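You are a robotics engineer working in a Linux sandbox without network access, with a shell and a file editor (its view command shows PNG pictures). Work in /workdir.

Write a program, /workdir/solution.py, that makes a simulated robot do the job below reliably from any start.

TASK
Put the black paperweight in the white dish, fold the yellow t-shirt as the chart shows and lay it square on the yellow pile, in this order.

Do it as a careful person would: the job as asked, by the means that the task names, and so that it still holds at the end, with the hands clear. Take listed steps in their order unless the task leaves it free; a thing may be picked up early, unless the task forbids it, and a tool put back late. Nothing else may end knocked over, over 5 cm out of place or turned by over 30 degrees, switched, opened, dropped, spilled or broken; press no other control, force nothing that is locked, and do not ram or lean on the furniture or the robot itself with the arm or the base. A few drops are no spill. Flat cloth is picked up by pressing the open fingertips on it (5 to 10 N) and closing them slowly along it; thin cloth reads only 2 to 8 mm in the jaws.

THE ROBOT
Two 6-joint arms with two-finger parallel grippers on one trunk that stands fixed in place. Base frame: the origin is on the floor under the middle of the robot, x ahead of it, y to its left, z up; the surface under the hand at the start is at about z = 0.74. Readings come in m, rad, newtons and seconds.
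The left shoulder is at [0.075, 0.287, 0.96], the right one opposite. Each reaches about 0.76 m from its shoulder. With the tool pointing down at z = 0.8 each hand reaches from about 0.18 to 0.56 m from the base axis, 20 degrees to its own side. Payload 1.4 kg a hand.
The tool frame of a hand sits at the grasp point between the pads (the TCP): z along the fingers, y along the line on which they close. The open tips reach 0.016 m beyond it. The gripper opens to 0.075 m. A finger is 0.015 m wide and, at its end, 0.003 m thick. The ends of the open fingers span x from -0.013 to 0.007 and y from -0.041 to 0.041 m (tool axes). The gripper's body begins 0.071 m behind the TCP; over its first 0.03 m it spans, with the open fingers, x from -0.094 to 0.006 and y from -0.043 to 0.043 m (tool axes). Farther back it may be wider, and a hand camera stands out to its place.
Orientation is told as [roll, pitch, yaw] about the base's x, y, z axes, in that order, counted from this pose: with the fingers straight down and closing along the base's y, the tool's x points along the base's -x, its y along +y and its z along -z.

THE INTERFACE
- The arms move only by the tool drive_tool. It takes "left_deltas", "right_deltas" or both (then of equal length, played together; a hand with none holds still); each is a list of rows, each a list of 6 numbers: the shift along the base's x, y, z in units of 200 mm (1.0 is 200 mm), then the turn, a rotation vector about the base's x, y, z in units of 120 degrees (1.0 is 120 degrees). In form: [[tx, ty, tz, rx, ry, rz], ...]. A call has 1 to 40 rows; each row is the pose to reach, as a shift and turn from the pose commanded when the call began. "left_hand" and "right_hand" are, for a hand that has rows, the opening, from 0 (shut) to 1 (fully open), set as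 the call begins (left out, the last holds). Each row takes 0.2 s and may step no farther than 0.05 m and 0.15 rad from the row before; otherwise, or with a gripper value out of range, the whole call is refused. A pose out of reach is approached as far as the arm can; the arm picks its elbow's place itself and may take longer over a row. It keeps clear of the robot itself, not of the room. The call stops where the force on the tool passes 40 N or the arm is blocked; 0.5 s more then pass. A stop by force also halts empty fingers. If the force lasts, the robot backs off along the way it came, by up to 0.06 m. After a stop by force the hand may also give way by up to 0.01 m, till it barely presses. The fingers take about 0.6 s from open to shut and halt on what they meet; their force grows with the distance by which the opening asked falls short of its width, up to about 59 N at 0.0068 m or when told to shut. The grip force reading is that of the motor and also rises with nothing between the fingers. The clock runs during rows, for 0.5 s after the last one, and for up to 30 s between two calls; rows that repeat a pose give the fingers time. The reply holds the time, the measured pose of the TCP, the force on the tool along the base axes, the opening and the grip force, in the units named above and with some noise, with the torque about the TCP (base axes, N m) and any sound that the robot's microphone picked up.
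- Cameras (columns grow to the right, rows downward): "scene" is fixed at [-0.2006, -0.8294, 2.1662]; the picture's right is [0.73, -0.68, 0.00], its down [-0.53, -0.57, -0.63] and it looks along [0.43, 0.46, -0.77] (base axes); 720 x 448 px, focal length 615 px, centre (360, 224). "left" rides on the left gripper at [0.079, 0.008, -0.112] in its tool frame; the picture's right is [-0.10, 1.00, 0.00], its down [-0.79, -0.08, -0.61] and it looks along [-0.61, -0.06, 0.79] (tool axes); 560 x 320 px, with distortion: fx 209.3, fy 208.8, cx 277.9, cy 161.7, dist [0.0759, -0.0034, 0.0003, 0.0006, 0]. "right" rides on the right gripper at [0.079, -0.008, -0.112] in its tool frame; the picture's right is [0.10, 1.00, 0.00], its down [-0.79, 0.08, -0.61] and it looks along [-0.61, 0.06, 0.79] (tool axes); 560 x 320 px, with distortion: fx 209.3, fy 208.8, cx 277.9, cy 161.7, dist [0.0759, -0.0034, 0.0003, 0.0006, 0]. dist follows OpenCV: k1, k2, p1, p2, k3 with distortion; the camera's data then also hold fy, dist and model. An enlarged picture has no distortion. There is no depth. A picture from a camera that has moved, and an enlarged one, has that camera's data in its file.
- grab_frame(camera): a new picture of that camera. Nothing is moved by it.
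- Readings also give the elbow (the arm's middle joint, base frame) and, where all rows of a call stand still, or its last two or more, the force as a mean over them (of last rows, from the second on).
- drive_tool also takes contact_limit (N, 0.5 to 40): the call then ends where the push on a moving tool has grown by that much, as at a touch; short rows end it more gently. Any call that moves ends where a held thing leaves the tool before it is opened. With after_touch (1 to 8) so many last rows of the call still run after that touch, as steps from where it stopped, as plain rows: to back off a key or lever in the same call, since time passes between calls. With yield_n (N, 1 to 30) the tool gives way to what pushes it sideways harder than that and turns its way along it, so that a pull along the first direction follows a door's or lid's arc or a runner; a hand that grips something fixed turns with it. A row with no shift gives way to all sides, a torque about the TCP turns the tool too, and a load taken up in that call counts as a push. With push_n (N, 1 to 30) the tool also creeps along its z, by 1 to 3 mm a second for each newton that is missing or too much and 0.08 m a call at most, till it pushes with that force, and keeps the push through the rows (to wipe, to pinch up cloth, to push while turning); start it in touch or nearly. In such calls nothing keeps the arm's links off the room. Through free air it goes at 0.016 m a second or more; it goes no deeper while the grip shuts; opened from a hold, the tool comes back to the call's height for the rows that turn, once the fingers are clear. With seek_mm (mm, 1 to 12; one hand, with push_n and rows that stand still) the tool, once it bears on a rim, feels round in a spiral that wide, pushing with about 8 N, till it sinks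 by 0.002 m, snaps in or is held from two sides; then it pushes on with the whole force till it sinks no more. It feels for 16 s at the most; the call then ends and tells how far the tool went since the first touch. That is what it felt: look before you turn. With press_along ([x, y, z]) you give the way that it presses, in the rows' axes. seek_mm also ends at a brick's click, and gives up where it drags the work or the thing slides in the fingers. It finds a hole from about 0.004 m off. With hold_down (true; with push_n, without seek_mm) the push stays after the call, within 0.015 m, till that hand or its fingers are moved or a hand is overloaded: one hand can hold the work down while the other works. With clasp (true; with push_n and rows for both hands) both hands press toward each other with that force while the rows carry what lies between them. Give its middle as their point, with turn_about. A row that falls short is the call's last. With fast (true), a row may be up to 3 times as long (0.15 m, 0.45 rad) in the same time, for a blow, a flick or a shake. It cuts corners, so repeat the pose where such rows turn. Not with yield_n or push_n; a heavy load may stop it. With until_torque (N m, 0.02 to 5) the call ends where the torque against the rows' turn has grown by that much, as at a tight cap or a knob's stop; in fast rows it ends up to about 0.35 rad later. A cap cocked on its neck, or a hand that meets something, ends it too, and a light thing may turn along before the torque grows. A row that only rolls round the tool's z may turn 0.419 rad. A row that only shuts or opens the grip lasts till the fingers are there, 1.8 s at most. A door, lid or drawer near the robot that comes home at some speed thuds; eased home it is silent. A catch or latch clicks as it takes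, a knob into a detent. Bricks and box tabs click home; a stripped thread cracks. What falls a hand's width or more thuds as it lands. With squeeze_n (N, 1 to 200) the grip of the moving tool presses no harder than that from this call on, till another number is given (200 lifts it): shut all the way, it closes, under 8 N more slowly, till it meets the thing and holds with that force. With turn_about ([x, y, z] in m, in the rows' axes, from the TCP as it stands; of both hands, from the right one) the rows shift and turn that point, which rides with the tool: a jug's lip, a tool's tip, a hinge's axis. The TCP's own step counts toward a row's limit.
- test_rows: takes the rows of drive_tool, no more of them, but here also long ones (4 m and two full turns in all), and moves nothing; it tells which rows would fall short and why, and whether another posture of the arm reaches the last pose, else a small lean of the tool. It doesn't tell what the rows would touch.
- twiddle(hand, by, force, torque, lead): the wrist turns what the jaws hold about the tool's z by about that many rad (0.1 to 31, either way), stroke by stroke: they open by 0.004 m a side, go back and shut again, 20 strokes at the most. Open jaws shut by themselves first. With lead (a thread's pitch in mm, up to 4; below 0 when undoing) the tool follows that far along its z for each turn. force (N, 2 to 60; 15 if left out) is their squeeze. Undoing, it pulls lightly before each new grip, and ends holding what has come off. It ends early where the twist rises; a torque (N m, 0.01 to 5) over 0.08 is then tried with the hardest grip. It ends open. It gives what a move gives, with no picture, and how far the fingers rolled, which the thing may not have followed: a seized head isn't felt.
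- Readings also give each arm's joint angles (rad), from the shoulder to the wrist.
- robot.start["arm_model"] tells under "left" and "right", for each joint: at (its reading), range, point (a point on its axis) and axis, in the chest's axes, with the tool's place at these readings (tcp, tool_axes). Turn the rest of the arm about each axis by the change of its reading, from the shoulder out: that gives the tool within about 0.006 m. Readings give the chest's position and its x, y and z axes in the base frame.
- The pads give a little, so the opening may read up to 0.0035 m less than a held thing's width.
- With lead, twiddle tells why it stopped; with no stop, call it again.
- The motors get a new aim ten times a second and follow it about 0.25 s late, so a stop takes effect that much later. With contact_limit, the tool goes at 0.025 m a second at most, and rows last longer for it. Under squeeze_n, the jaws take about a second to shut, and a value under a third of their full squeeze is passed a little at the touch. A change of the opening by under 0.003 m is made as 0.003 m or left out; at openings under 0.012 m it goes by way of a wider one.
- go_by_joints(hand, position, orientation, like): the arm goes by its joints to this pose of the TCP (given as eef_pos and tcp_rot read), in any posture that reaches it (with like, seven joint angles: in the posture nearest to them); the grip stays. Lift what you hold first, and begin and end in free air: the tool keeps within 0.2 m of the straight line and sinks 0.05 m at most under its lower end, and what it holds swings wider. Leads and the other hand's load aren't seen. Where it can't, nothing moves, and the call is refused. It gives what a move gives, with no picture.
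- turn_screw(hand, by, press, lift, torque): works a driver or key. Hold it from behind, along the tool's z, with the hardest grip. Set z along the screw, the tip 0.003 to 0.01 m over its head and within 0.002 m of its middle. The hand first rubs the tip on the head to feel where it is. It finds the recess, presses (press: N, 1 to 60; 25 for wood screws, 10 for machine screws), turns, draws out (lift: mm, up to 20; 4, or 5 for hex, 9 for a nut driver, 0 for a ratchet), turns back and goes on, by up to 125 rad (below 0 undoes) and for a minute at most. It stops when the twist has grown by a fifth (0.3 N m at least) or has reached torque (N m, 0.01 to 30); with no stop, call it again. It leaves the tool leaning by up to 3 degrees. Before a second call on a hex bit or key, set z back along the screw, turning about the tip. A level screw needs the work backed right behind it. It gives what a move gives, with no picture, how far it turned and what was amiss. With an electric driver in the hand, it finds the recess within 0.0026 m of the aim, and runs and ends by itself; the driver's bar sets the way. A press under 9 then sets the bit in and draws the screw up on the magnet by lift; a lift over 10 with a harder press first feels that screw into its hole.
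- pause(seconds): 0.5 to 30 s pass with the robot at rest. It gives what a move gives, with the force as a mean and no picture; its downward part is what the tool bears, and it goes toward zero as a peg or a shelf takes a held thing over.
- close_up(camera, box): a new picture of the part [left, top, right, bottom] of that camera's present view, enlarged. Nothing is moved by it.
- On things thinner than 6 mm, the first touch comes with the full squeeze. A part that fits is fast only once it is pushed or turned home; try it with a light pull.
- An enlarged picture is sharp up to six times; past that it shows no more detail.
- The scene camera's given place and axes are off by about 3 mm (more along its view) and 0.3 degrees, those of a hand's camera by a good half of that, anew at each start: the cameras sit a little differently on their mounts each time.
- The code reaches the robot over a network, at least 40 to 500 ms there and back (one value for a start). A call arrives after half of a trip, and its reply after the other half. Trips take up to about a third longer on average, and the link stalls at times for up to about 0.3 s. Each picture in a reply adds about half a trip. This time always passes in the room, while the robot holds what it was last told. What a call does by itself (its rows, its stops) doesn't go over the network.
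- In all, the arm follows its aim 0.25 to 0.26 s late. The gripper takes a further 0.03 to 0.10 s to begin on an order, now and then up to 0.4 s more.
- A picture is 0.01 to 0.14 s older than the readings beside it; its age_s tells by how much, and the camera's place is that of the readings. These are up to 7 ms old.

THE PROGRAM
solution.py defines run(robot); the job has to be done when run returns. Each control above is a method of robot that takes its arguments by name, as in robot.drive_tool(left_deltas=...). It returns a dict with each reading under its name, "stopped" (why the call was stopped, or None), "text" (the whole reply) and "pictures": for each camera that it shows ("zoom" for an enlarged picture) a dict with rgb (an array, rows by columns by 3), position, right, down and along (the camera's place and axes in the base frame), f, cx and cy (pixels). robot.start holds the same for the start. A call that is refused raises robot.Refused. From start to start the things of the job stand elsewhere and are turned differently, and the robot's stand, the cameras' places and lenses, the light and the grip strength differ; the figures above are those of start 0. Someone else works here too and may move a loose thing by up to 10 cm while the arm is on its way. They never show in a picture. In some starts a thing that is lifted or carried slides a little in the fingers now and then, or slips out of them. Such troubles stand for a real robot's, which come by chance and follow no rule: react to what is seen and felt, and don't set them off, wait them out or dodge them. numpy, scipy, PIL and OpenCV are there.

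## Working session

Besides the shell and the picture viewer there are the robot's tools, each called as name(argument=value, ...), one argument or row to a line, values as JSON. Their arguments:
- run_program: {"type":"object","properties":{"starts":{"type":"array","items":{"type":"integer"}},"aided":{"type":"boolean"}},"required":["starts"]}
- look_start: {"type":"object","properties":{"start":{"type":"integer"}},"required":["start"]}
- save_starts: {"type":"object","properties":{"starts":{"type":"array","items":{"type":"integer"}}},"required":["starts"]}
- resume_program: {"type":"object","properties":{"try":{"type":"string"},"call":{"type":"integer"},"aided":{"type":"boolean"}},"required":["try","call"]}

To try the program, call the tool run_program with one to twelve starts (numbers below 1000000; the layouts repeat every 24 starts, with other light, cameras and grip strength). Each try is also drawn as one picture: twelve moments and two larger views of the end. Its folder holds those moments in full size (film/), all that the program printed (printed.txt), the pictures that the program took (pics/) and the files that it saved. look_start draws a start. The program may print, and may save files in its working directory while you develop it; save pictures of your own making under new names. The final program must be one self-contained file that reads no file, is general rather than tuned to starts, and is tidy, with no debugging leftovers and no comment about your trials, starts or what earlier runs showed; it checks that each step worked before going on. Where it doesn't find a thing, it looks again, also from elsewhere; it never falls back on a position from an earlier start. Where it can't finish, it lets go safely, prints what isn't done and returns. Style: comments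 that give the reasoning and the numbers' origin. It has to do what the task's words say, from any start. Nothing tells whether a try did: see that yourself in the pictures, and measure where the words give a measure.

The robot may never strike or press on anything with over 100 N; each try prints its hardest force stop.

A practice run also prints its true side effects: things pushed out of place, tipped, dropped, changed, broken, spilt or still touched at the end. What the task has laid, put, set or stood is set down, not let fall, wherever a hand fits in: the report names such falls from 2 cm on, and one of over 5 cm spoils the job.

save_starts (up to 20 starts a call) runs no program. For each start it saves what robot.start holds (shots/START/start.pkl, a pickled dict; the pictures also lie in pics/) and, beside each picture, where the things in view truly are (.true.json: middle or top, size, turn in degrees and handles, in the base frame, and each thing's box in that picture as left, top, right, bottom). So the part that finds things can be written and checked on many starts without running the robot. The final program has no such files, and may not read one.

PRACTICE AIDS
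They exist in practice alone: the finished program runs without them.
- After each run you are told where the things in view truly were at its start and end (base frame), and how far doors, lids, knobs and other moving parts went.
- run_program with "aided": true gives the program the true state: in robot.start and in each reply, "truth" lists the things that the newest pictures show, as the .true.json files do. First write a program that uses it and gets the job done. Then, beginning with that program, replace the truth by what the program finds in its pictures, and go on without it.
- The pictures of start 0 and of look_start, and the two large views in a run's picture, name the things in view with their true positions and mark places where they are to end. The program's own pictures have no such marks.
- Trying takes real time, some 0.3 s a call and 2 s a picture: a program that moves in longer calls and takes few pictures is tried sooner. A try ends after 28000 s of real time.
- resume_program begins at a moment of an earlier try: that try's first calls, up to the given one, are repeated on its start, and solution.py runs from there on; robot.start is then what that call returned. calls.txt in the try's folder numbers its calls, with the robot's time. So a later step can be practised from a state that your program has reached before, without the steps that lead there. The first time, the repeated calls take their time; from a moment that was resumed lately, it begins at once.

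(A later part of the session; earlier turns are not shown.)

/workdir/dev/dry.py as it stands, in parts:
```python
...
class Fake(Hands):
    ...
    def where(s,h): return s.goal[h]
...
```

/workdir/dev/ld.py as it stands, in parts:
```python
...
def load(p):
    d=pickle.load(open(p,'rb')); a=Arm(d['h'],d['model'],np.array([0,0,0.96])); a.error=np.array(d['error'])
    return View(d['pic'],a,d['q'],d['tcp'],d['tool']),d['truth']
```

run_program(
  starts=[84,85,86,87,88,89,90,91,92,93,94,95],
  aided=false,
)

```text
start 84: the program ran to its end; ended at 295 s after 141 calls; force stops 0; side effects: none; picture: runs/074_start84/film.png
truly, at the start (base frame, m): black paperweight middle [0.385, -0.256, 0.794], turned -91.0 degrees; yellow t-shirt middle [0.489, 0.135, 0.742], its own corners (two of the hem, then the upper outer ends) [[0.255, -0.028, 0.742], [0.26, 0.304, 0.742], [0.608, 0.385, 0.743], [0.6, -0.119, 0.743]], the middle of its top edge [0.692, 0.132, 0.742], 100% lying open; tote lid middle [0.545, -0.725, 0.886], turned 180.0 degrees; folded yellow t-shirt middle [0.403, -0.26, 0.771], turned -90.0 degrees; folded yellow t-shirt middle [0.402, -0.257, 0.75], turned -92.0 degrees; storage tote middle [0.545, -0.725, 0.737], turned 180.0 degrees; red stir stick middle [-0.055, -0.777, 0.791], turned -110.0 degrees; red paint cup middle [-0.039, -0.786, 0.768], turned -96.0 degrees
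truly, at the end (base frame, m): black paperweight middle [0.639, -0.226, 0.756], turned -91.0 degrees; tee dish top [0.635, -0.228, 0.744], turned -74.0 degrees; yellow t-shirt middle [0.391, -0.261, 0.795], its own corners (two of the hem, then the upper outer ends) [[0.485, -0.221, 0.788], [0.467, -0.318, 0.783], [0.44, -0.212, 0.8], [0.448, -0.261, 0.795]], the middle of its top edge [0.503, -0.254, 0.784], 26% lying open; folded yellow t-shirt middle [0.403, -0.26, 0.771], turned -90.0 degrees; folded yellow t-shirt middle [0.402, -0.257, 0.75], turned -92.0 degrees; blank panel middle [0.56, 0.64, 0.818], turned -90.0 degrees; white dish middle [0.635, -0.228, 0.748], turned -74.0 degrees
The paperweight is in the dish, and the shirt lies folded on the pile.

start 85: the program ran to its end; ended at 291 s after 149 calls; force stops 0; side effects: none; picture: runs/074_start85/film.png
truly, at the start (base frame, m): black paperweight middle [0.396, -0.258, 0.794], turned -85.0 degrees; tee dish top [0.655, -0.275, 0.744], turned -100.0 degrees; yellow t-shirt middle [0.502, 0.149, 0.742], its own corners (two of the hem, then the upper outer ends) [[0.273, -0.021, 0.742], [0.268, 0.312, 0.742], [0.613, 0.403, 0.743], [0.621, -0.102, 0.743]], the middle of its top edge [0.705, 0.152, 0.742], 100% lying open; folded yellow t-shirt middle [0.414, -0.26, 0.771], turned -84.0 degrees; folded yellow t-shirt middle [0.415, -0.253, 0.75], turned -86.0 degrees; white dish middle [0.655, -0.275, 0.748], turned -100.0 degrees
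truly, at the end (base frame, m): black paperweight middle [0.658, -0.272, 0.756], turned -90.0 degrees; tee dish top [0.656, -0.277, 0.744], turned -100.0 degrees; yellow t-shirt middle [0.399, -0.259, 0.796], its own corners (two of the hem, then the upper outer ends) [[0.472, -0.2, 0.784], [0.483, -0.318, 0.795], [0.432, -0.206, 0.79], [0.43, -0.261, 0.792]], the middle of its top edge [0.512, -0.253, 0.783], 27% lying open; folded yellow t-shirt middle [0.414, -0.26, 0.771], turned -84.0 degrees; folded yellow t-shirt middle [0.415, -0.253, 0.75], turned -86.0 degrees; white dish middle [0.656, -0.277, 0.748], turned -100.0 degrees; tote lid middle [0.545, -0.725, 0.886], turned 180.0 degrees
The paperweight is in the dish, and the shirt lies folded on the pile.

start 86: the program ran to its end; ended at 368 s after 167 calls; force stops 0; side effects: none; picture: runs/074_start86/film.png
truly, at the start (base frame, m): black paperweight middle [0.297, -0.35, 0.794], turned -83.0 degrees; tee dish top [0.536, -0.282, 0.744], turned -56.0 degrees; yellow t-shirt middle [0.411, 0.107, 0.742], its own corners (two of the hem, then the upper outer ends) [[0.177, -0.056, 0.742], [0.183, 0.277, 0.742], [0.53, 0.357, 0.743], [0.521, -0.148, 0.743]], the middle of its top edge [0.614, 0.103, 0.742], 100% lying open; folded yellow t-shirt middle [0.315, -0.351, 0.771], turned -81.0 degrees; folded yellow t-shirt middle [0.314, -0.342, 0.75], turned -84.0 degrees; white dish middle [0.536, -0.282, 0.748], turned -56.0 degrees
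truly, at the end (base frame, m): black paperweight middle [0.537, -0.287, 0.756], turned -68.0 degrees; tee dish top [0.536, -0.282, 0.744], turned -56.0 degrees; yellow t-shirt middle [0.302, -0.359, 0.796], its own corners (two of the hem, then the upper outer ends) [[0.367, -0.321, 0.794], [0.38, -0.412, 0.788], [0.342, -0.295, 0.801], [0.375, -0.35, 0.785]], the middle of its top edge [0.416, -0.342, 0.783], 28% lying open; folded yellow t-shirt middle [0.315, -0.351, 0.771], turned -81.0 degrees; folded yellow t-shirt middle [0.314, -0.342, 0.75], turned -84.0 degrees; cup divider middle [0.299, 0.53, 0.778], turned -90.0 degrees; cup divider middle [0.339, 0.53, 0.778], turned -90.0 degrees; divider block middle [0.3, 0.53, 0.75], turned -90.0 degrees; blank panel middle [0.46, 0.59, 0.818], turned -90.0 degrees; white dish middle [0.536, -0.282, 0.748], turned -56.0 degrees; split cup middle [0.3, 0.645, 0.764], turned -98.0 degrees; panel rest middle [0.46, 0.59, 0.757], turned -90.0 degrees
The paperweight is in the dish, and the shirt lies folded on the pile.

start 87: the program ran to its end; ended at 302 s after 135 calls; force stops 0; side effects: none; picture: runs/074_start87/film.png
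truly, at the start (base frame, m): black paperweight middle [0.395, -0.28, 0.794], turned -94.0 degrees; tee dish top [0.62, -0.242, 0.744], turned -101.0 degrees; yellow t-shirt middle [0.526, 0.14, 0.742], its own corners (two of the hem, then the upper outer ends) [[0.295, -0.027, 0.742], [0.295, 0.306, 0.742], [0.641, 0.392, 0.743], [0.641, -0.113, 0.743]], the middle of its top edge [0.729, 0.14, 0.742], 100% lying open; folded yellow t-shirt middle [0.413, -0.284, 0.771], turned -93.0 degrees; folded yellow t-shirt middle [0.411, -0.283, 0.75], turned -95.0 degrees; tote lid middle [0.545, -0.725, 0.886], turned 180.0 degrees
truly, at the end (base frame, m): black paperweight middle [0.623, -0.242, 0.756], turned -91.0 degrees; tee dish top [0.62, -0.242, 0.744], turned -101.0 degrees; yellow t-shirt middle [0.401, -0.276, 0.794], its own corners (two of the hem, then the upper outer ends) [[0.498, -0.209, 0.785], [0.49, -0.336, 0.788], [0.443, -0.218, 0.801], [0.452, -0.266, 0.796]], the middle of its top edge [0.514, -0.286, 0.784], 27% lying open; folded yellow t-shirt middle [0.413, -0.284, 0.771], turned -92.0 degrees; folded yellow t-shirt middle [0.411, -0.283, 0.75], turned -95.0 degrees; cup divider middle [0.359, 0.58, 0.778], turned -90.0 degrees; cup divider middle [0.399, 0.58, 0.778], turned -90.0 degrees; cup divider middle [0.439, 0.58, 0.778], turned -90.0 degrees; divider block middle [0.4, 0.58, 0.75], turned -90.0 degrees; split cup middle [0.4, 0.695, 0.764], turned -98.0 degrees; white dish middle [0.62, -0.242, 0.748], turned -101.0 degrees; blank panel middle [0.56, 0.64, 0.818], turned -90.0 degrees; panel rest middle [0.56, 0.64, 0.757], turned -90.0 degrees; tote lid middle [0.545, -0.725, 0.886], turned 180.0 degrees
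The paperweight is in the dish, and the shirt lies folded on the pile.

start 88: the program ran to its end; ended at 336 s after 145 calls; force stops 0; side effects: none; picture: runs/074_start88/film.png
truly, at the start (base frame, m): black paperweight middle [0.29, -0.317, 0.794], turned -86.0 degrees; tee dish top [0.525, -0.327, 0.744], turned -87.0 degrees; yellow t-shirt middle [0.404, 0.103, 0.742], its own corners (two of the hem, then the upper outer ends) [[0.172, -0.063, 0.742], [0.173, 0.27, 0.742], [0.52, 0.355, 0.743], [0.518, -0.15, 0.743]], the middle of its top edge [0.607, 0.102, 0.742], 100% lying open; folded yellow t-shirt middle [0.308, -0.319, 0.771], turned -85.0 degrees; folded yellow t-shirt middle [0.308, -0.313, 0.75], turned -87.0 degrees; white dish middle [0.525, -0.327, 0.748], turned -87.0 degrees; folding chart middle [0.705, -0.289, 0.873], turned -89.0 degrees
truly, at the end (base frame, m): black paperweight middle [0.53, -0.331, 0.756], turned -85.0 degrees; tee dish top [0.525, -0.327, 0.744], turned -87.0 degrees; yellow t-shirt middle [0.292, -0.322, 0.795], its own corners (two of the hem, then the upper outer ends) [[0.358, -0.248, 0.789], [0.371, -0.356, 0.79], [0.323, -0.265, 0.796], [0.35, -0.345, 0.798]], the middle of its top edge [0.408, -0.318, 0.783], 27% lying open; folded yellow t-shirt middle [0.308, -0.319, 0.771], turned -85.0 degrees; folded yellow t-shirt middle [0.308, -0.313, 0.75], turned -87.0 degrees; white dish middle [0.525, -0.327, 0.748], turned -87.0 degrees; blank panel middle [0.46, 0.59, 0.818], turned -90.0 degrees; panel rest middle [0.46, 0.59, 0.757], turned -90.0 degrees; folding chart middle [0.705, -0.289, 0.873], turned -89.0 degrees; tote lid middle [0.445, -0.775, 0.886], turned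 180.0 degrees
The paperweight is in the dish, and the shirt lies folded on the pile.

start 89: the program ran to its end; ended at 288 s after 150 calls; force stops 0; side effects: none; picture: runs/074_start89/film.png
truly, at the start (base frame, m): black paperweight middle [0.299, -0.284, 0.794], turned -90.0 degrees; tee dish top [0.549, -0.294, 0.744], turned -69.0 degrees; yellow t-shirt middle [0.41, 0.143, 0.742], its own corners (two of the hem, then the upper outer ends) [[0.176, -0.02, 0.742], [0.181, 0.313, 0.742], [0.529, 0.393, 0.743], [0.521, -0.111, 0.743]], the middle of its top edge [0.613, 0.14, 0.742], 100% lying open; folded yellow t-shirt middle [0.317, -0.287, 0.771], turned -89.0 degrees; folded yellow t-shirt middle [0.315, -0.284, 0.75], turned -91.0 degrees; white dish middle [0.549, -0.294, 0.748], turned -69.0 degrees; folding chart middle [0.73, -0.22, 0.873], turned -92.0 degrees
truly, at the end (base frame, m): black paperweight middle [0.55, -0.295, 0.756], turned -92.0 degrees; tee dish top [0.549, -0.294, 0.744], turned -69.0 degrees; yellow t-shirt middle [0.303, -0.289, 0.796], its own corners (two of the hem, then the upper outer ends) [[0.383, -0.249, 0.789], [0.378, -0.34, 0.783], [0.339, -0.225, 0.796], [0.363, -0.337, 0.814]], the middle of its top edge [0.415, -0.287, 0.783], 26% lying open; folded yellow t-shirt middle [0.317, -0.287, 0.771], turned -89.0 degrees; folded yellow t-shirt middle [0.315, -0.284, 0.75], turned -91.0 degrees; white dish middle [0.549, -0.294, 0.748], turned -69.0 degrees; tote lid middle [0.445, -0.725, 0.886], turned 180.0 degrees
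The paperweight is in the dish, and the shirt lies folded on the pile.

start 90: the program ran to its end; ended at 305 s after 135 calls; force stops 0; side effects: none; picture: runs/074_start90/film.png
truly, at the start (base frame, m): black paperweight middle [0.344, -0.287, 0.794], turned -97.0 degrees; yellow t-shirt middle [0.46, 0.148, 0.742], its own corners (two of the hem, then the upper outer ends) [[0.229, -0.019, 0.742], [0.228, 0.314, 0.742], [0.575, 0.4, 0.743], [0.575, -0.104, 0.743]], the middle of its top edge [0.663, 0.148, 0.742], 100% lying open; folded yellow t-shirt middle [0.362, -0.292, 0.771], turned -96.0 degrees; folded yellow t-shirt middle [0.36, -0.294, 0.75], turned -99.0 degrees; tote lid middle [0.495, -0.725, 0.886], turned 180.0 degrees; red paint tube middle [0.01, -0.823, 0.83], turned 83.0 degrees
truly, at the end (base frame, m): black paperweight middle [0.563, -0.298, 0.756], turned -101.0 degrees; tee dish top [0.561, -0.298, 0.744], turned -88.0 degrees; yellow t-shirt middle [0.355, -0.291, 0.796], its own corners (two of the hem, then the upper outer ends) [[0.455, -0.245, 0.783], [0.412, -0.351, 0.783], [0.416, -0.246, 0.801], [0.398, -0.315, 0.8]], the middle of its top edge [0.471, -0.307, 0.783], 27% lying open; folded yellow t-shirt middle [0.362, -0.292, 0.771], turned -96.0 degrees; folded yellow t-shirt middle [0.36, -0.294, 0.75], turned -99.0 degrees; white dish middle [0.561, -0.298, 0.748], turned -88.0 degrees; blank panel middle [0.51, 0.64, 0.818], turned -90.0 degrees; tote lid middle [0.495, -0.725, 0.886], turned 180.0 degrees
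The paperweight is in the dish, and the shirt lies folded on the pile.

start 91: the program ran to its end; ended at 298 s after 150 calls; force stops 0; side effects: none; picture: runs/074_start91/film.png
truly, at the start (base frame, m): black paperweight middle [0.284, -0.255, 0.794], turned -91.0 degrees; tee dish top [0.501, -0.233, 0.744], turned -91.0 degrees; yellow t-shirt middle [0.401, 0.144, 0.742], its own corners (two of the hem, then the upper outer ends) [[0.168, -0.021, 0.742], [0.171, 0.312, 0.742], [0.518, 0.395, 0.743], [0.514, -0.109, 0.743]], the middle of its top edge [0.604, 0.142, 0.742], 100% lying open; folded yellow t-shirt middle [0.302, -0.258, 0.771], turned -90.0 degrees; folded yellow t-shirt middle [0.3, -0.256, 0.75], turned -92.0 degrees; white dish middle [0.501, -0.233, 0.748], turned -91.0 degrees; folding chart middle [0.713, -0.242, 0.873], turned -90.0 degrees
truly, at the end (base frame, m): black paperweight middle [0.502, -0.232, 0.756], turned -94.0 degrees; tee dish top [0.501, -0.233, 0.744], turned -91.0 degrees; yellow t-shirt middle [0.293, -0.254, 0.798], its own corners (two of the hem, then the upper outer ends) [[0.365, -0.22, 0.79], [0.365, -0.304, 0.787], [0.329, -0.187, 0.793], [0.363, -0.288, 0.81]], the middle of its top edge [0.405, -0.247, 0.783], 25% lying open; folded yellow t-shirt middle [0.302, -0.258, 0.771], turned -90.0 degrees; folded yellow t-shirt middle [0.3, -0.256, 0.75], turned -92.0 degrees; cup divider middle [0.299, 0.58, 0.778], turned -90.0 degrees; cup divider middle [0.339, 0.58, 0.778], turned -90.0 degrees; divider block middle [0.3, 0.58, 0.75], turned -90.0 degrees; white dish middle [0.501, -0.233, 0.748], turned -91.0 degrees; blank panel middle [0.46, 0.64, 0.818], turned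 -90.0 degrees; panel rest middle [0.46, 0.64, 0.757], turned -90.0 degrees; split cup middle [0.3, 0.695, 0.764], turned -98.0 degrees; tote lid middle [0.445, -0.725, 0.886], turned 180.0 degrees; folding chart middle [0.713, -0.242, 0.873], turned -90.0 degrees
The paperweight is in the dish, and the shirt lies folded on the pile.

start 92: the program ran to its end; ended at 354 s after 161 calls; force stops 0; side effects: none; picture: runs/074_start92/film.png
truly, at the start (base frame, m): black paperweight middle [0.302, -0.385, 0.794], turned -89.0 degrees; tee dish top [0.531, -0.391, 0.744], turned -108.0 degrees; yellow t-shirt middle [0.405, 0.04, 0.742], its own corners (two of the hem, then the upper outer ends) [[0.178, -0.132, 0.742], [0.17, 0.201, 0.742], [0.514, 0.295, 0.743], [0.526, -0.21, 0.743]], the middle of its top edge [0.608, 0.045, 0.742], 100% lying open; folded yellow t-shirt middle [0.32, -0.388, 0.771], turned -88.0 degrees; folded yellow t-shirt middle [0.319, -0.384, 0.75], turned -91.0 degrees; white dish middle [0.531, -0.391, 0.748], turned -108.0 degrees; folding chart middle [0.735, -0.264, 0.873], turned -91.0 degrees
truly, at the end (base frame, m): black paperweight middle [0.53, -0.396, 0.756], turned -82.0 degrees; tee dish top [0.531, -0.391, 0.744], turned -108.0 degrees; yellow t-shirt middle [0.322, -0.39, 0.797], its own corners (two of the hem, then the upper outer ends) [[0.421, -0.332, 0.79], [0.37, -0.432, 0.795], [0.382, -0.345, 0.792], [0.391, -0.389, 0.787]], the middle of its top edge [0.436, -0.384, 0.78], 27% lying open; folded yellow t-shirt middle [0.32, -0.388, 0.771], turned -88.0 degrees; folded yellow t-shirt middle [0.319, -0.384, 0.75], turned -91.0 degrees; white dish middle [0.531, -0.391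, 0.748], turned -108.0 degrees
The paperweight is in the dish, and the shirt lies folded on the pile.

start 93: the program ran to its end; ended at 290 s after 146 calls; force stops 0; side effects: none; picture: runs/074_start93/film.png
truly, at the start (base frame, m): black paperweight middle [0.391, -0.25, 0.794], turned -91.0 degrees; tee dish top [0.618, -0.271, 0.744], turned -66.0 degrees; yellow t-shirt middle [0.508, 0.133, 0.742], its own corners (two of the hem, then the upper outer ends) [[0.274, -0.03, 0.742], [0.28, 0.303, 0.742], [0.627, 0.383, 0.743], [0.618, -0.122, 0.743]], the middle of its top edge [0.711, 0.129, 0.742], 100% lying open; folded yellow t-shirt middle [0.409, -0.254, 0.771], turned -90.0 degrees; folded yellow t-shirt middle [0.407, -0.251, 0.75], turned -92.0 degrees; white dish middle [0.618, -0.271, 0.748], turned -66.0 degrees
truly, at the end (base frame, m): black paperweight middle [0.617, -0.269, 0.756], turned -96.0 degrees; tee dish top [0.618, -0.271, 0.744], turned -66.0 degrees; yellow t-shirt middle [0.394, -0.252, 0.795], its own corners (two of the hem, then the upper outer ends) [[0.479, -0.192, 0.783], [0.467, -0.289, 0.785], [0.437, -0.193, 0.799], [0.448, -0.279, 0.798]], the middle of its top edge [0.51, -0.243, 0.783], 27% lying open; folded yellow t-shirt middle [0.409, -0.254, 0.771], turned -90.0 degrees; folded yellow t-shirt middle [0.407, -0.251, 0.75], turned -92.0 degrees; cup divider middle [0.359, 0.58, 0.778], turned -90.0 degrees; cup divider middle [0.399, 0.58, 0.778], turned -90.0 degrees; cup divider middle [0.439, 0.58, 0.778], turned -90.0 degrees; divider block middle [0.4, 0.58, 0.75], turned -90.0 degrees; white dish middle [0.618, -0.271, 0.748], turned -66.0 degrees; split cup middle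 [0.4, 0.695, 0.764], turned -98.0 degrees; blank panel middle [0.56, 0.64, 0.818], turned -90.0 degrees; panel rest middle [0.56, 0.64, 0.757], turned -90.0 degrees; tote lid middle [0.545, -0.725, 0.886], turned 180.0 degrees
The paperweight is in the dish, and the shirt lies folded on the pile.

start 94: the program ran to its end; ended at 336 s after 165 calls; force stops 0; side effects: none; picture: runs/074_start94/film.png
truly, at the start (base frame, m): black paperweight middle [0.296, -0.266, 0.794], turned -85.0 degrees; tee dish top [0.529, -0.22, 0.744], turned -110.0 degrees; yellow t-shirt middle [0.426, 0.14, 0.742], its own corners (two of the hem, then the upper outer ends) [[0.195, -0.027, 0.742], [0.195, 0.306, 0.742], [0.541, 0.392, 0.743], [0.541, -0.113, 0.743]], the middle of its top edge [0.629, 0.14, 0.742], 100% lying open; folded yellow t-shirt middle [0.314, -0.267, 0.771], turned -84.0 degrees; folded yellow t-shirt middle [0.314, -0.261, 0.75], turned -87.0 degrees; white dish middle [0.529, -0.22, 0.748], turned -110.0 degrees; folding chart middle [0.726, -0.207, 0.873], turned -86.0 degrees
truly, at the end (base frame, m): black paperweight middle [0.532, -0.22, 0.756], turned -87.0 degrees; tee dish top [0.529, -0.22, 0.744], turned -110.0 degrees; yellow t-shirt middle [0.291, -0.272, 0.796], its own corners (two of the hem, then the upper outer ends) [[0.371, -0.239, 0.791], [0.372, -0.308, 0.79], [0.323, -0.221, 0.799], [0.355, -0.262, 0.798]], the middle of its top edge [0.404, -0.259, 0.783], 28% lying open; folded yellow t-shirt middle [0.314, -0.267, 0.771], turned -84.0 degrees; folded yellow t-shirt middle [0.314, -0.261, 0.75], turned -87.0 degrees; white dish middle [0.529, -0.22, 0.748], turned -110.0 degrees; tote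 lid middle [0.445, -0.725, 0.886], turned 180.0 degrees
The paperweight is in the dish, and the shirt lies folded on the pile.

start 95: the program ran to its end; ended at 322 s after 170 calls; force stops 0; side effects: none; picture: runs/074_start95/film.png
truly, at the start (base frame, m): black paperweight middle [0.347, -0.34, 0.794], turned -87.0 degrees; tee dish top [0.566, -0.33, 0.744], turned -92.0 degrees; yellow t-shirt middle [0.442, 0.105, 0.742], its own corners (two of the hem, then the upper outer ends) [[0.214, -0.066, 0.742], [0.208, 0.267, 0.742], [0.552, 0.359, 0.743], [0.562, -0.145, 0.743]], the middle of its top edge [0.645, 0.109, 0.742], 100% lying open; tote lid middle [0.495, -0.775, 0.886], turned 180.0 degrees; folded yellow t-shirt middle [0.365, -0.342, 0.771], turned -86.0 degrees; folded yellow t-shirt middle [0.365, -0.337, 0.75], turned -88.0 degrees; storage tote middle [0.495, -0.775, 0.737], turned 180.0 degrees; white dish middle [0.566, -0.33, 0.748], turned -92.0 degrees
truly, at the end (base frame, m): black paperweight middle [0.568, -0.333, 0.756], turned -83.0 degrees; tee dish top [0.566, -0.33, 0.744], turned -92.0 degrees; yellow t-shirt middle [0.374, 0.017, 0.753], its own corners (two of the hem, then the upper outer ends) [[0.3, 0.072, 0.757], [0.294, -0.027, 0.756], [0.344, 0.078, 0.749], [0.345, 0.013, 0.751]], the middle of its top edge [0.261, 0.027, 0.742], 25% lying open; folded yellow t-shirt middle [0.365, -0.342, 0.771], turned -86.0 degrees; folded yellow t-shirt middle [0.365, -0.337, 0.75], turned -88.0 degrees; divider block middle [0.35, 0.53, 0.75], turned -90.0 degrees; white dish middle [0.566, -0.33, 0.748], turned -92.0 degrees; blank panel middle [0.51, 0.59, 0.818], turned -90.0 degrees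; split cup middle [0.35, 0.645, 0.764], turned -98.0 degrees; panel rest middle [0.51, 0.59, 0.757], turned -90.0 degrees
Stopped: the fold could not be pinched. Not done: shirt square on the pile.
```

```bash
cd /workdir; cp solution.py final_074.py; cat dev/fin.py; python3 dev/fin.py 074; cp /tmp/sheet.png /tmp/sheet074.png; tail -60 runs/074_start95/calls.txt | cut -c1-260
```

```text
"""Last two right-hand pictures of each try, as plan views round the yellow blob."""
import sys,glob,json,cv2,numpy as np
run=sys.argv[1]; st=sys.argv[2:] or sorted((d.split('start')[1] for d in glob.glob(f'/workdir/runs/{run}_start*')),key=int)
def plan(f,z=0.8,half=0.15,n=270):
    c=json.load(open(f[:-3]+'json')); im=cv2.imread(f); A=np.c_[c['right'],c['down'],c['along']]; p=np.array(c['position'])
    def grab(mid,half,n):
        s=np.linspace(half,-half,n); P=np.dstack(np.meshgrid(mid[0]+s,mid[1]+s,[z],indexing='ij')); q=(P-p)@A; x=q[...,:2]/np.maximum(q[...,2:],1e-3); r=(x**2).sum(-1,keepdims=True)
        x=x*np.where(r<4,1+c['dist'][0]*r+c['dist'][1]*r*r,2)*[c['f'],c['fy']]+[c['cx'],c['cy']]
        return cv2.remap(im,np.float32(x-0.5),None,cv2.INTER_CUBIC),P
    g,P=grab((0.35,-0.3),0.3,200); b,gr,r=cv2.split(g.astype(np.float32)); m=np.uint8((np.minimum(r,1.15*gr)-b)/(r+gr+b+30)>0.2)
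    if not m.any(): return np.zeros((n,n,3),np.uint8)
    k,l,s,_=cv2.connectedComponentsWithStats(m); i=1+s[1:,4].argmax(); Q=P[l==i]; mid=(Q.min(0)+Q.max(0))/2
    g=grab(mid,half,n)[0]; return np.uint8(np.clip(g*(225/np.percentile(g,98)),0,255))
T=[]
for s in st:
    fs=sorted(glob.glob(f'/workdir/runs/{run}_start{s}/pics/*_right.png'))[-2:]; t=np.hstack([plan(f) for f in fs]); cv2.putText(t,s,(4,18),0,0.7,(0,0,255),2); T.append(t)
while len(T)%3: T.append(0*T[0])
cv2.imwrite('/tmp/sheet.png',np.vstack([np.hstack(T[i:i+3]) for i in range(0,len(T),3)]))
111 189.6 s grab_frame
112 196.1 s drive_tool
113 204.7 s drive_tool
114 210.0 s drive_tool
115 213.0 s drive_tool
116 213.1 s grab_frame
117 217.3 s drive_tool
118 222.7 s drive_tool
119 222.7 s grab_frame
120 227.5 s drive_tool
121 229.3 s drive_tool
122 230.1 s drive_tool
123 232.2 s drive_tool
124 233.5 s drive_tool
125 234.9 s drive_tool
126 235.8 s drive_tool
127 237.0 s drive_tool
128 238.3 s drive_tool
129 242.4 s drive_tool
130 245.9 s drive_tool
131 246.0 s grab_frame
132 250.6 s drive_tool
133 252.4 s drive_tool
134 253.2 s drive_tool
135 255.3 s drive_tool
136 256.6 s drive_tool
137 257.9 s drive_tool
138 259.4 s drive_tool
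139 260.9 s drive_tool
140 262.1 s drive_tool
141 266.5 s drive_tool
142 269.9 s drive_tool
143 269.9 s grab_frame
144 274.8 s drive_tool
145 276.5 s drive_tool
146 277.3 s drive_tool
147 279.5 s drive_tool
148 280.9 s drive_tool
149 282.3 s drive_tool
150 283.4 s drive_tool
151 284.3 s drive_tool
152 285.5 s drive_tool
153 289.7 s drive_tool
154 293.0 s drive_tool
155 293.1 s grab_frame
156 297.9 s drive_tool
157 299.7 s drive_tool
158 300.5 s drive_tool
159 302.6 s drive_tool
160 303.8 s drive_tool
161 305.3 s drive_tool
162 306.7 s drive_tool
163 307.9 s drive_tool
164 312.1 s drive_tool
165 315.4 s drive_tool
166 315.5 s grab_frame
167 316.3 s go_by_joints
168 317.1 s go_by_joints
169 318.2 s drive_tool
170 322.4 s drive_tool
```

View /tmp/sheet074.png

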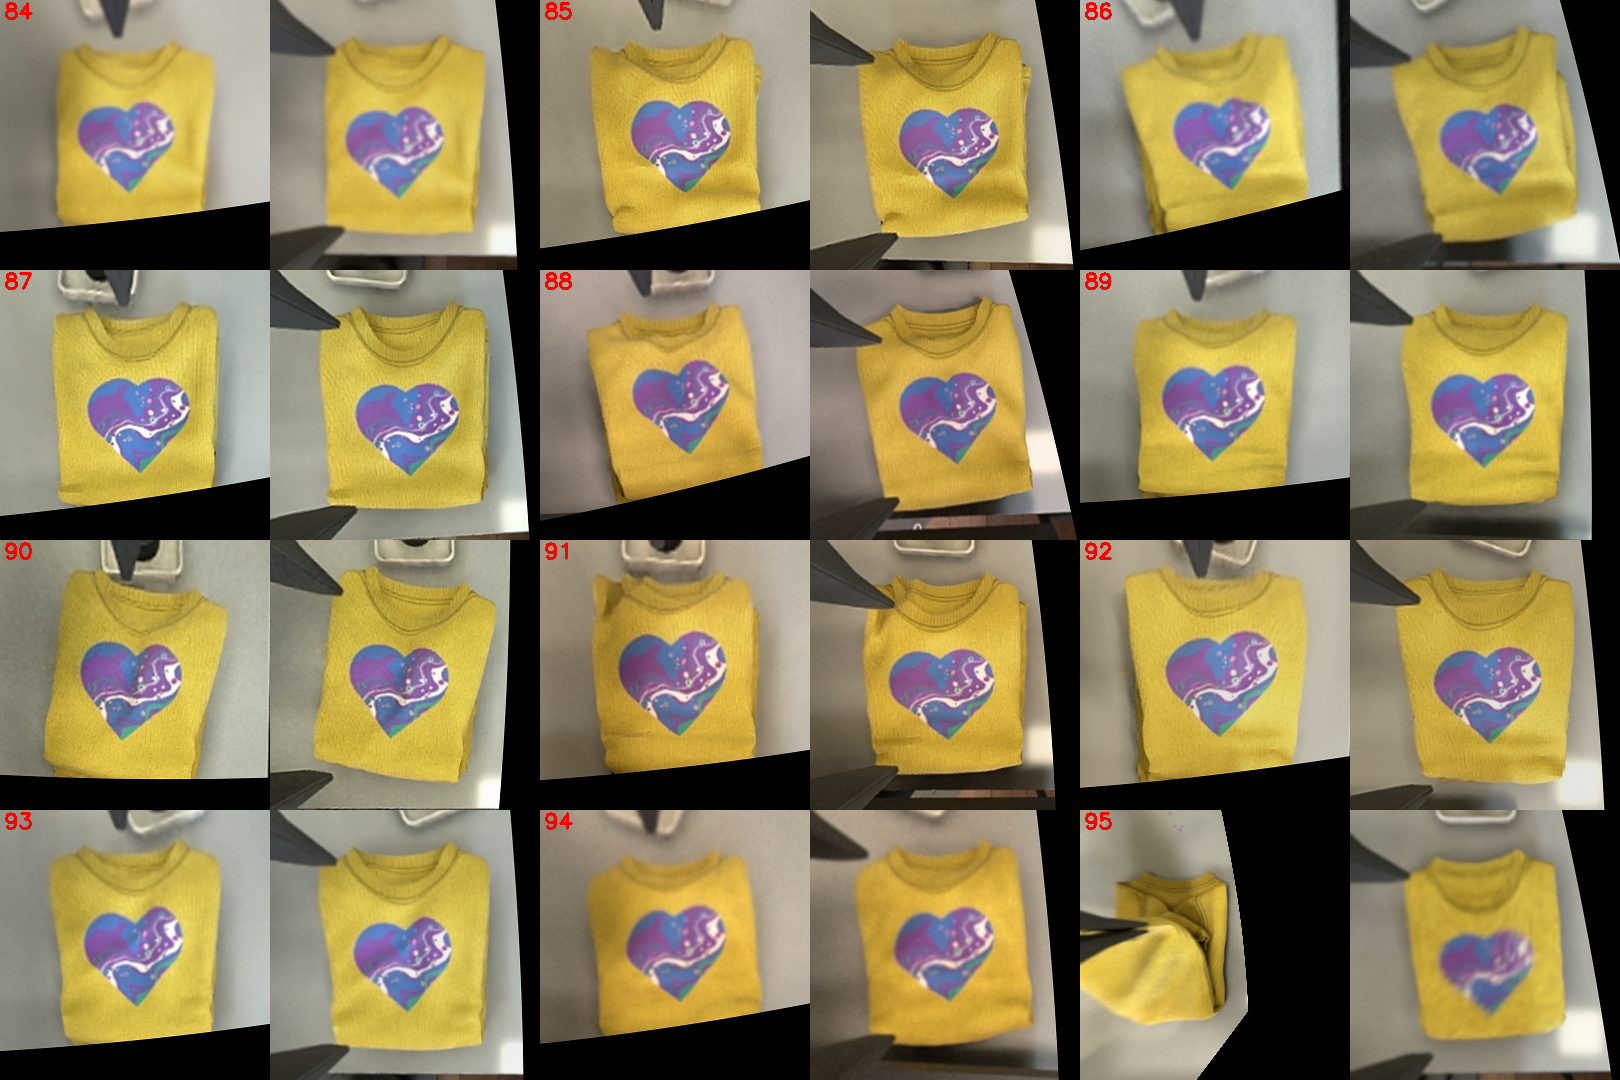

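View /workdir/runs/074_start95/film.png

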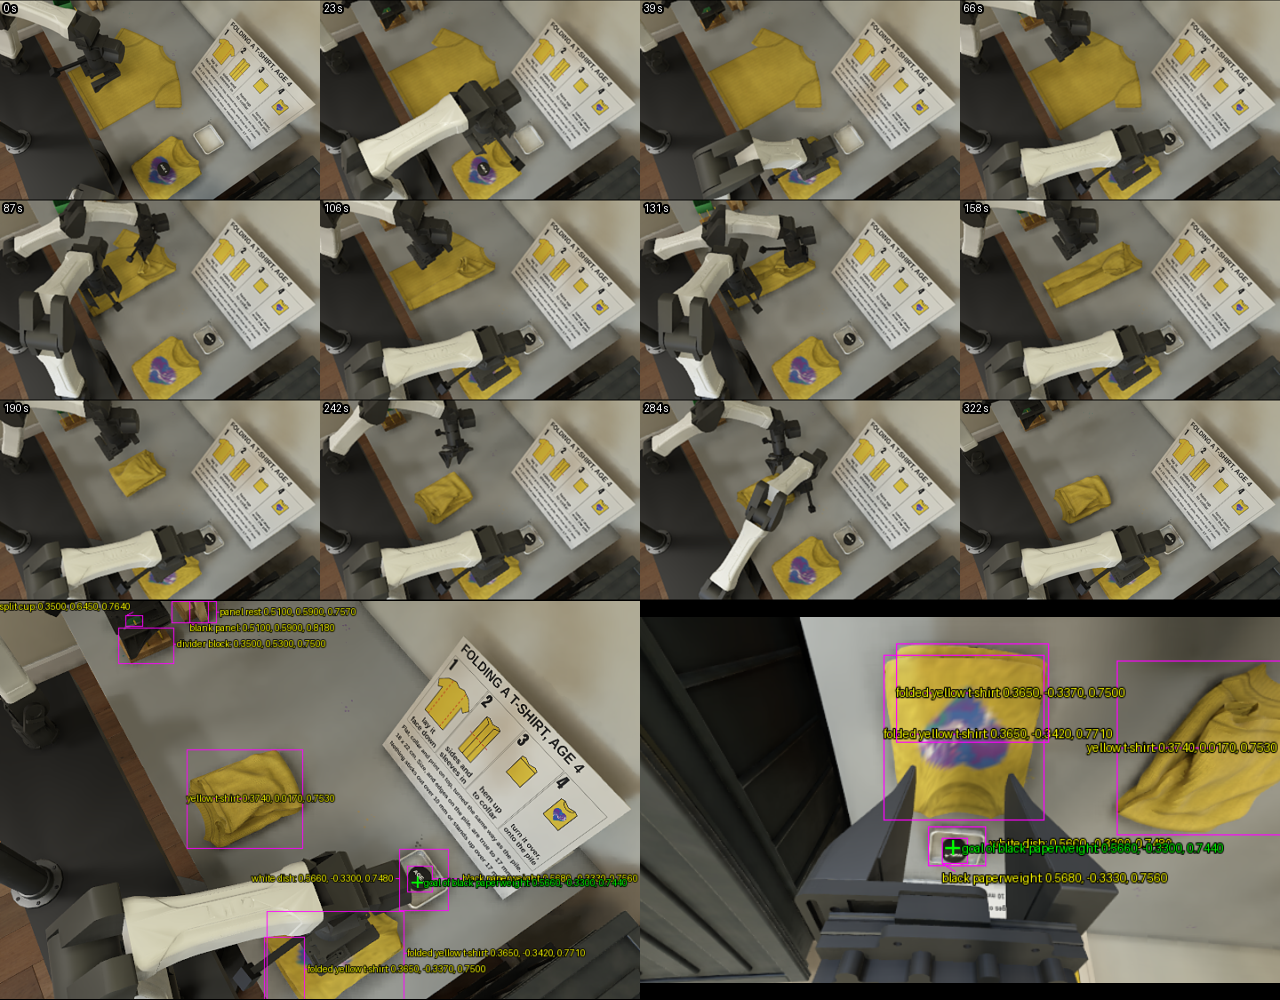

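```bash
cd /workdir; ls runs/074_start95 runs/074_start95/pics runs/074_start95/film; cat runs/074_start95/printed.txt; cat dev/dbg.py | head -120
```

```text
runs/074_start95:
calls.txt
film
film.png
pics
printed.txt
solution.py

runs/074_start95/film:
00_0s.png
01_23s.png
02_39s.png
03_66s.png
04_87s.png
05_106s.png
06_131s.png
07_158s.png
08_190s.png
09_242s.png
10_284s.png
11_322s.png

runs/074_start95/pics:
000_left.json
000_left.png
000_right.json
000_right.png
000_scene.json
000_scene.png
002_left.json
002_left.png
003_right.json
003_right.png
006_left.json
006_left.png
007_right.json
007_right.png
009_left.json
009_left.png
010_right.json
010_right.png
013_left.json
013_left.png
014_right.json
014_right.png
018_right.json
018_right.png
021_right.json
021_right.png
023_right.json
023_right.png
026_right.json
026_right.png
034_right.json
034_right.png
043_right.json
043_right.png
046_right.json
046_right.png
050_left.json
050_left.png
053_left.json
053_left.png
064_right.json
064_right.png
066_right.json
066_right.png
068_right.json
068_right.png
071_right.json
071_right.png
079_left.json
079_left.png
081_left.json
081_left.png
085_left.json
085_left.png
095_right.json
095_right.png
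097_right.json
097_right.png
099_right.json
099_right.png
106_left.json
106_left.png
112_left.json
112_left.png
114_left.json
114_left.png
115_right.json
115_right.png
124_left.json
124_left.png
125_right.json
125_right.png
128_left.json
128_left.png
129_right.json
129_right.png
136_left.json
136_left.png
142_left.json
142_left.png
146_right.json
146_right.png
160_left.json
160_left.png
174_left.json
174_left.png
187_left.json
187_left.png
199_left.json
199_left.png
Stopped: the fold could not be pinched. Not done: shirt square on the pile.

# ---- development helpers
import time, json, pickle
np.set_printoptions(precision=4, suppress=True, linewidth=190)
KEYS = __KEYS__
CAL = __CAL__
LOG=open('log.txt','a')
def dbg(*a): print('   ',*[np.round(x,3 if np.nanmax(np.abs(x),initial=0)<1.5 else 0) if isinstance(x,np.ndarray) else x for x in a],file=LOG,flush=True)
class Dbg(Hands):
    def __init__(s, robot):
        if CAL: robot.start.setdefault('arm_model',CAL['model']); robot.start.setdefault('chest position',[0,0,0.96])
        super().__init__(robot); s.n=0; s.pics=True; s.t0=time.time(); s.scene=robot.start.get('pictures',{}).get('scene'); s.tr={}; s.note(robot.start)
        p=np.r_[robot.start['left_eef_pos'],robot.start['right_eef_pos']]
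        s.start=min(KEYS,key=lambda k:np.linalg.norm(p-KEYS[k]))
        if CAL:
            s.start=CAL['start']; s.scene=None; json.dump(CAL,open('cal.json','w'))
            for h in SIDE:
                s.arm[h].error=np.array(CAL['error'][h]); p=np.array(s.state[h+'_eef_pos']); r=list(s.state[h+'_tcp_rot'])
                s.start_from_reading(h)
                s.call('go_by_joints',hand=h,position=p.tolist(),orientation=r,like=list(s.state[h+'_joint angles']))
            s.n=0
    def note(s,r):
        for o in r.get('truth',[]):
            if o['name']=='folded yellow t-shirt' and o['centre'][2]<0.76: continue
            s.tr[o['name']]=o
    def say(s,*a): print(*a,file=LOG,flush=True)
    def call(s, control, **kw):
        r=super().call(control,**kw); s.n+=1; s.note(r)
        if r.get('stopped'): s.say(f'   !![{s.n}] STOP',str(r['stopped'])[:200])
        for l in r['text'].split('\n'):
            if 'reach' in l or 'sound' in l or 'hear' in l or 'left the' in l: s.say(f'   !![{s.n}]',l[:260])
        return r
    def move(s, paths, tag='', **kw):
        r=super().move(paths,**kw)
        far=any(np.linalg.norm(s.where(h).tip-s.goal[h].tip)>0.016 for h in paths)
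        if tag or far: s.say(f"[{s.n}] {tag or 'FAR':6} t={s.state['time']:.0f} w={time.time()-s.t0:.0f} "+' | '.join(f"{h[0]} {s.where(h).tip.round(3)} e={((s.where(h).tip-s.goal[h].tip)*1e3).round().astype(int)} {np.degrees(np.linalg.norm(turn_between(s.where(h).axes,s.goal[h].axes))):.0f}d F={np.round(s.state[h+'_wrist_force']).astype(int)} o={s.opening(h)*1e3:.1f}" for h in paths))
        return r
    def look(s,h):
        pic=s.call('grab_frame',camera=h)['pictures'][h]; a=(pic,s.angles(h),*s.reading(h))
        pickle.dump(dict(pic={k:(np.array(v) if hasattr(v,'shape') else v) for k,v in dict(pic).items()},q=a[1],tcp=a[2],tool=a[3],h=h,error=s.arm[h].error,truth=dict(s.tr),model=s.robot.start['arm_model'][h]),open(f'{s.n:03d}_{h}.pkl','wb'))
        return View(pic,s.arm[h],*a[1:])
    def surveyed(s,S,n):
        json.dump(dict(model=s.robot.start['arm_model'],error={h:s.arm[h].error.tolist() for h in SIDE},S=[*S.origin[:2],S.yaw]),open('cal.json','w'))
        if 'yellow t-shirt' in s.tr: T=s.true_shirt(); s.say('shirt',np.r_[(S.origin-T.origin)[:2]*1e3,S.yaw-T.yaw].round(1),n)
    def things(s):
        if s.tr: s.say('    T',*[np.round(s.tr[n]['centre'],3) if n in s.tr else None for n in ('black paperweight','white dish','folded yellow t-shirt')])
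    def shirt(s):
        if not s.robot.start.get('truth'): return
        s.call('grab_frame',camera='scene'); t=s.tr['yellow t-shirt']
        s.say('    TS neck',np.round(t['neck'],3),'own',np.round(t['own_corners'],3)[:,:2].tolist(),'top',t['top_z'])
    def side_cam(s,Q):
        s.aim_at=Q(0,0,0.07); s.travel({LEFT:s.leaning(LEFT,Q(0.0,0.2,0.11),tool_axes(-92,62))},opening=0.075)
    def snap(s,name,h=LEFT,half=0.17):
        tip,tool=s.where(h)[:2]; c=tip+tool@vec(0.082,0.008*SIDE[h],-0.128); d=tool.T@(s.aim_at-c); sg=SIDE[h]
        R=np.array([[-0.10*sg,1,0],[-0.79,-0.08*sg,-0.61],[-0.61,-0.06*sg,0.79]]); d=R@d; u,v,w=278+209*d[0]/d[2],162+209*d[1]/d[2],209*half/d[2]
        s.save(name,s.call('close_up',camera=h,box=[int(max(0,u-w)),int(max(0,v-w*4/7)),int(min(560,u+w)),int(min(320,v+w*4/7))])['pictures']['zoom']['rgb'][::-1,::-1])
    def verdict(s,name=''):
        if not s.robot.start.get('truth'): return
        s.call('grab_frame',camera='scene'); t=s.tr['yellow t-shirt']; p=s.tr['folded yellow t-shirt']; Q=Frame(*p['centre'][:2],p['yaw']+90)
        c=Q.local(np.array(t['corners']))*1e3; c=c[np.argsort(np.arctan2(c[:,1],c[:,0]))]
        s.say('VERDICT',name,'corners',c.round().astype(int).tolist(),'neck',(Q.local(t['neck'])*1e3).round(),'own',(Q.local(np.array(t['own_corners']))*1e3).round().astype(int).tolist(),'top',round((t['top_z']-0.782)*1e3))
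    def own(b,F,tag=''):
        if not b.robot.start.get('truth'): return
        b.call('grab_frame',camera='scene'); t=b.tr['yellow t-shirt']; o=np.array(t['own_corners'][:2]+[t['neck']])
        c=(b.where(LEFT).tip+b.where(RIGHT).tip)/2; L=np.c_[F.local(o)-F.local(c),o[:,2]-TABLE]; k=(F.local(np.array(t['corners']))-F.local(c))[:,1]
        b.say('OWN',tag,round((c[2]-TABLE)*1e3),(L*1e3).round().astype(int).tolist(),'v',round(k.max()*1e3),round(k.min()*1e3))
    def mark(s,name,F):
        s.say(f'MARK {name} call {s.n}'); c=json.load(open('cal.json')); c[name]=[*F.origin[:2],F.yaw]; json.dump(c,open('cal.json','w'))
    def zoom(s, p, half=0.15):
        if s.scene is None: s.scene = s.call('grab_frame',camera='scene')['pictures']['scene']
        c = s.scene
        d = np.array(p)-c['position']; z = d@c['along']
        u = c['cx']+c['f']*(d@c['right'])/z; v = c['cy']+c['f']*(d@c['down'])/z; w = c['f']*half/z
        try: s.save('z',s.call('close_up', camera='scene', box=[int(max(0,u-w*1.3)), int(max(0,v-w)), int(min(720,u+w*1.3)), int(min(448,v+w))])['pictures']['zoom']['rgb'])
        except Exception as e: s.say('zoom',e)
    def tips(s,h,name=None):
        p=s.call('close_up',camera=h,box=[170,60,390,200])['pictures']['zoom']
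        if name: s.save(name,p['rgb'])
    def save(s,name,rgb): cv2.imwrite(f'{s.n:03d}_{name}.png',np.clip(rgb*min(2.5,max(1,215/np.percentile(rgb,97))),0,255).astype(np.uint8)[...,::-1])
    def true_shirt(s):
        c=np.array(s.tr['yellow t-shirt']['own_corners']); o=(c[0]+c[1])/2; return Frame(o[0],o[1],bearing((c[2]+c[3])/2-o))
    def draw(s,name,w,S): s.top(name,[w],S,marks=[[(0,0.091),(0.43,0.091),(0.43,-0.091),(0,-0.091)]],u=(-0.03,0.47),v=(-0.125,0.125))
    def top(s,name,views,F,u=(-0.05,0.5),v=(-0.28,0.28),z=0.005,marks=()):
        U,W=np.meshgrid(np.arange(u[1],u[0],-0.001),np.arange(v[1],v[0],-0.001),indexing='ij')
        P=F.origin+U[...,None]*F.u+W[...,None]*F.v+z*UP; out=[]
        for w in views:
            im=np.clip(sample(w.rgb,w.pixels(P)),0,255).astype(np.uint8)
            for m in marks: cv2.polylines(im,[np.array([((v[1]-b)*1e3,(u[1]-a)*1e3) for a,b in m]).round().astype(np.int32)],True,(200,0,0),1)
            out.append(im)
        s.save(name,np.hstack(out))
```

```bash
cd /workdir; cat > /tmp/pv.py <<'EOF'
import sys,json,cv2,numpy as np
def plan(f,mid,z=0.752,half=0.17,n=400):
    c=json.load(open(f[:-3]+'json')); im=cv2.imread(f); A=np.c_[c['right'],c['down'],c['along']]; p=np.array(c['position'])
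    s=np.linspace(half,-half,n); P=np.dstack(np.meshgrid(mid[0]+s,mid[1]+s,[z],indexing='ij')); q=(P-p)@A; x=q[...,:2]/np.maximum(q[...,2:],1e-3); r=(x**2).sum(-1,keepdims=True)
    x=x*np.where(r<4,1+c['dist'][0]*r+c['dist'][1]*r*r,2)*[c['f'],c['fy']]+[c['cx'],c['cy']]
    g=cv2.remap(im,np.float32(x-0.5),None,cv2.INTER_CUBIC)
    return np.uint8(np.clip(g*(225/np.percentile(g,98)),0,255))
d='runs/074_start95/pics/'
T=[plan(d+'136_left.png',(0.53,0.1))]+[plan(d+f'{k}_left.png',(0.36,0.02)) for k in (142,160,174,187,199)]
cv2.imwrite('/tmp/pv95.png',np.vstack([np.hstack(T[:3]),np.hstack(T[3:])]))
EOF
python3 /tmp/pv.py; cat runs/074_start95/pics/142_left.json | head -50; grep -n "_joint\|opening" runs/074_start95/pics/142_left.json | head
```

```text
{"position": [0.2924, 0.1334, 1.1078], "right": [0.9833, -0.0022, 0.182], "down": [-0.1035, -0.8292, 0.5492], "along": [0.1497, -0.559, -0.8155], "f": 209.3, "cx": 277.9, "cy": 161.7, "fy": 208.8, "dist": [0.0759, -0.0034, 0.0003, 0.0006, 0], "model": "radial", "age_s": 0.04}
```

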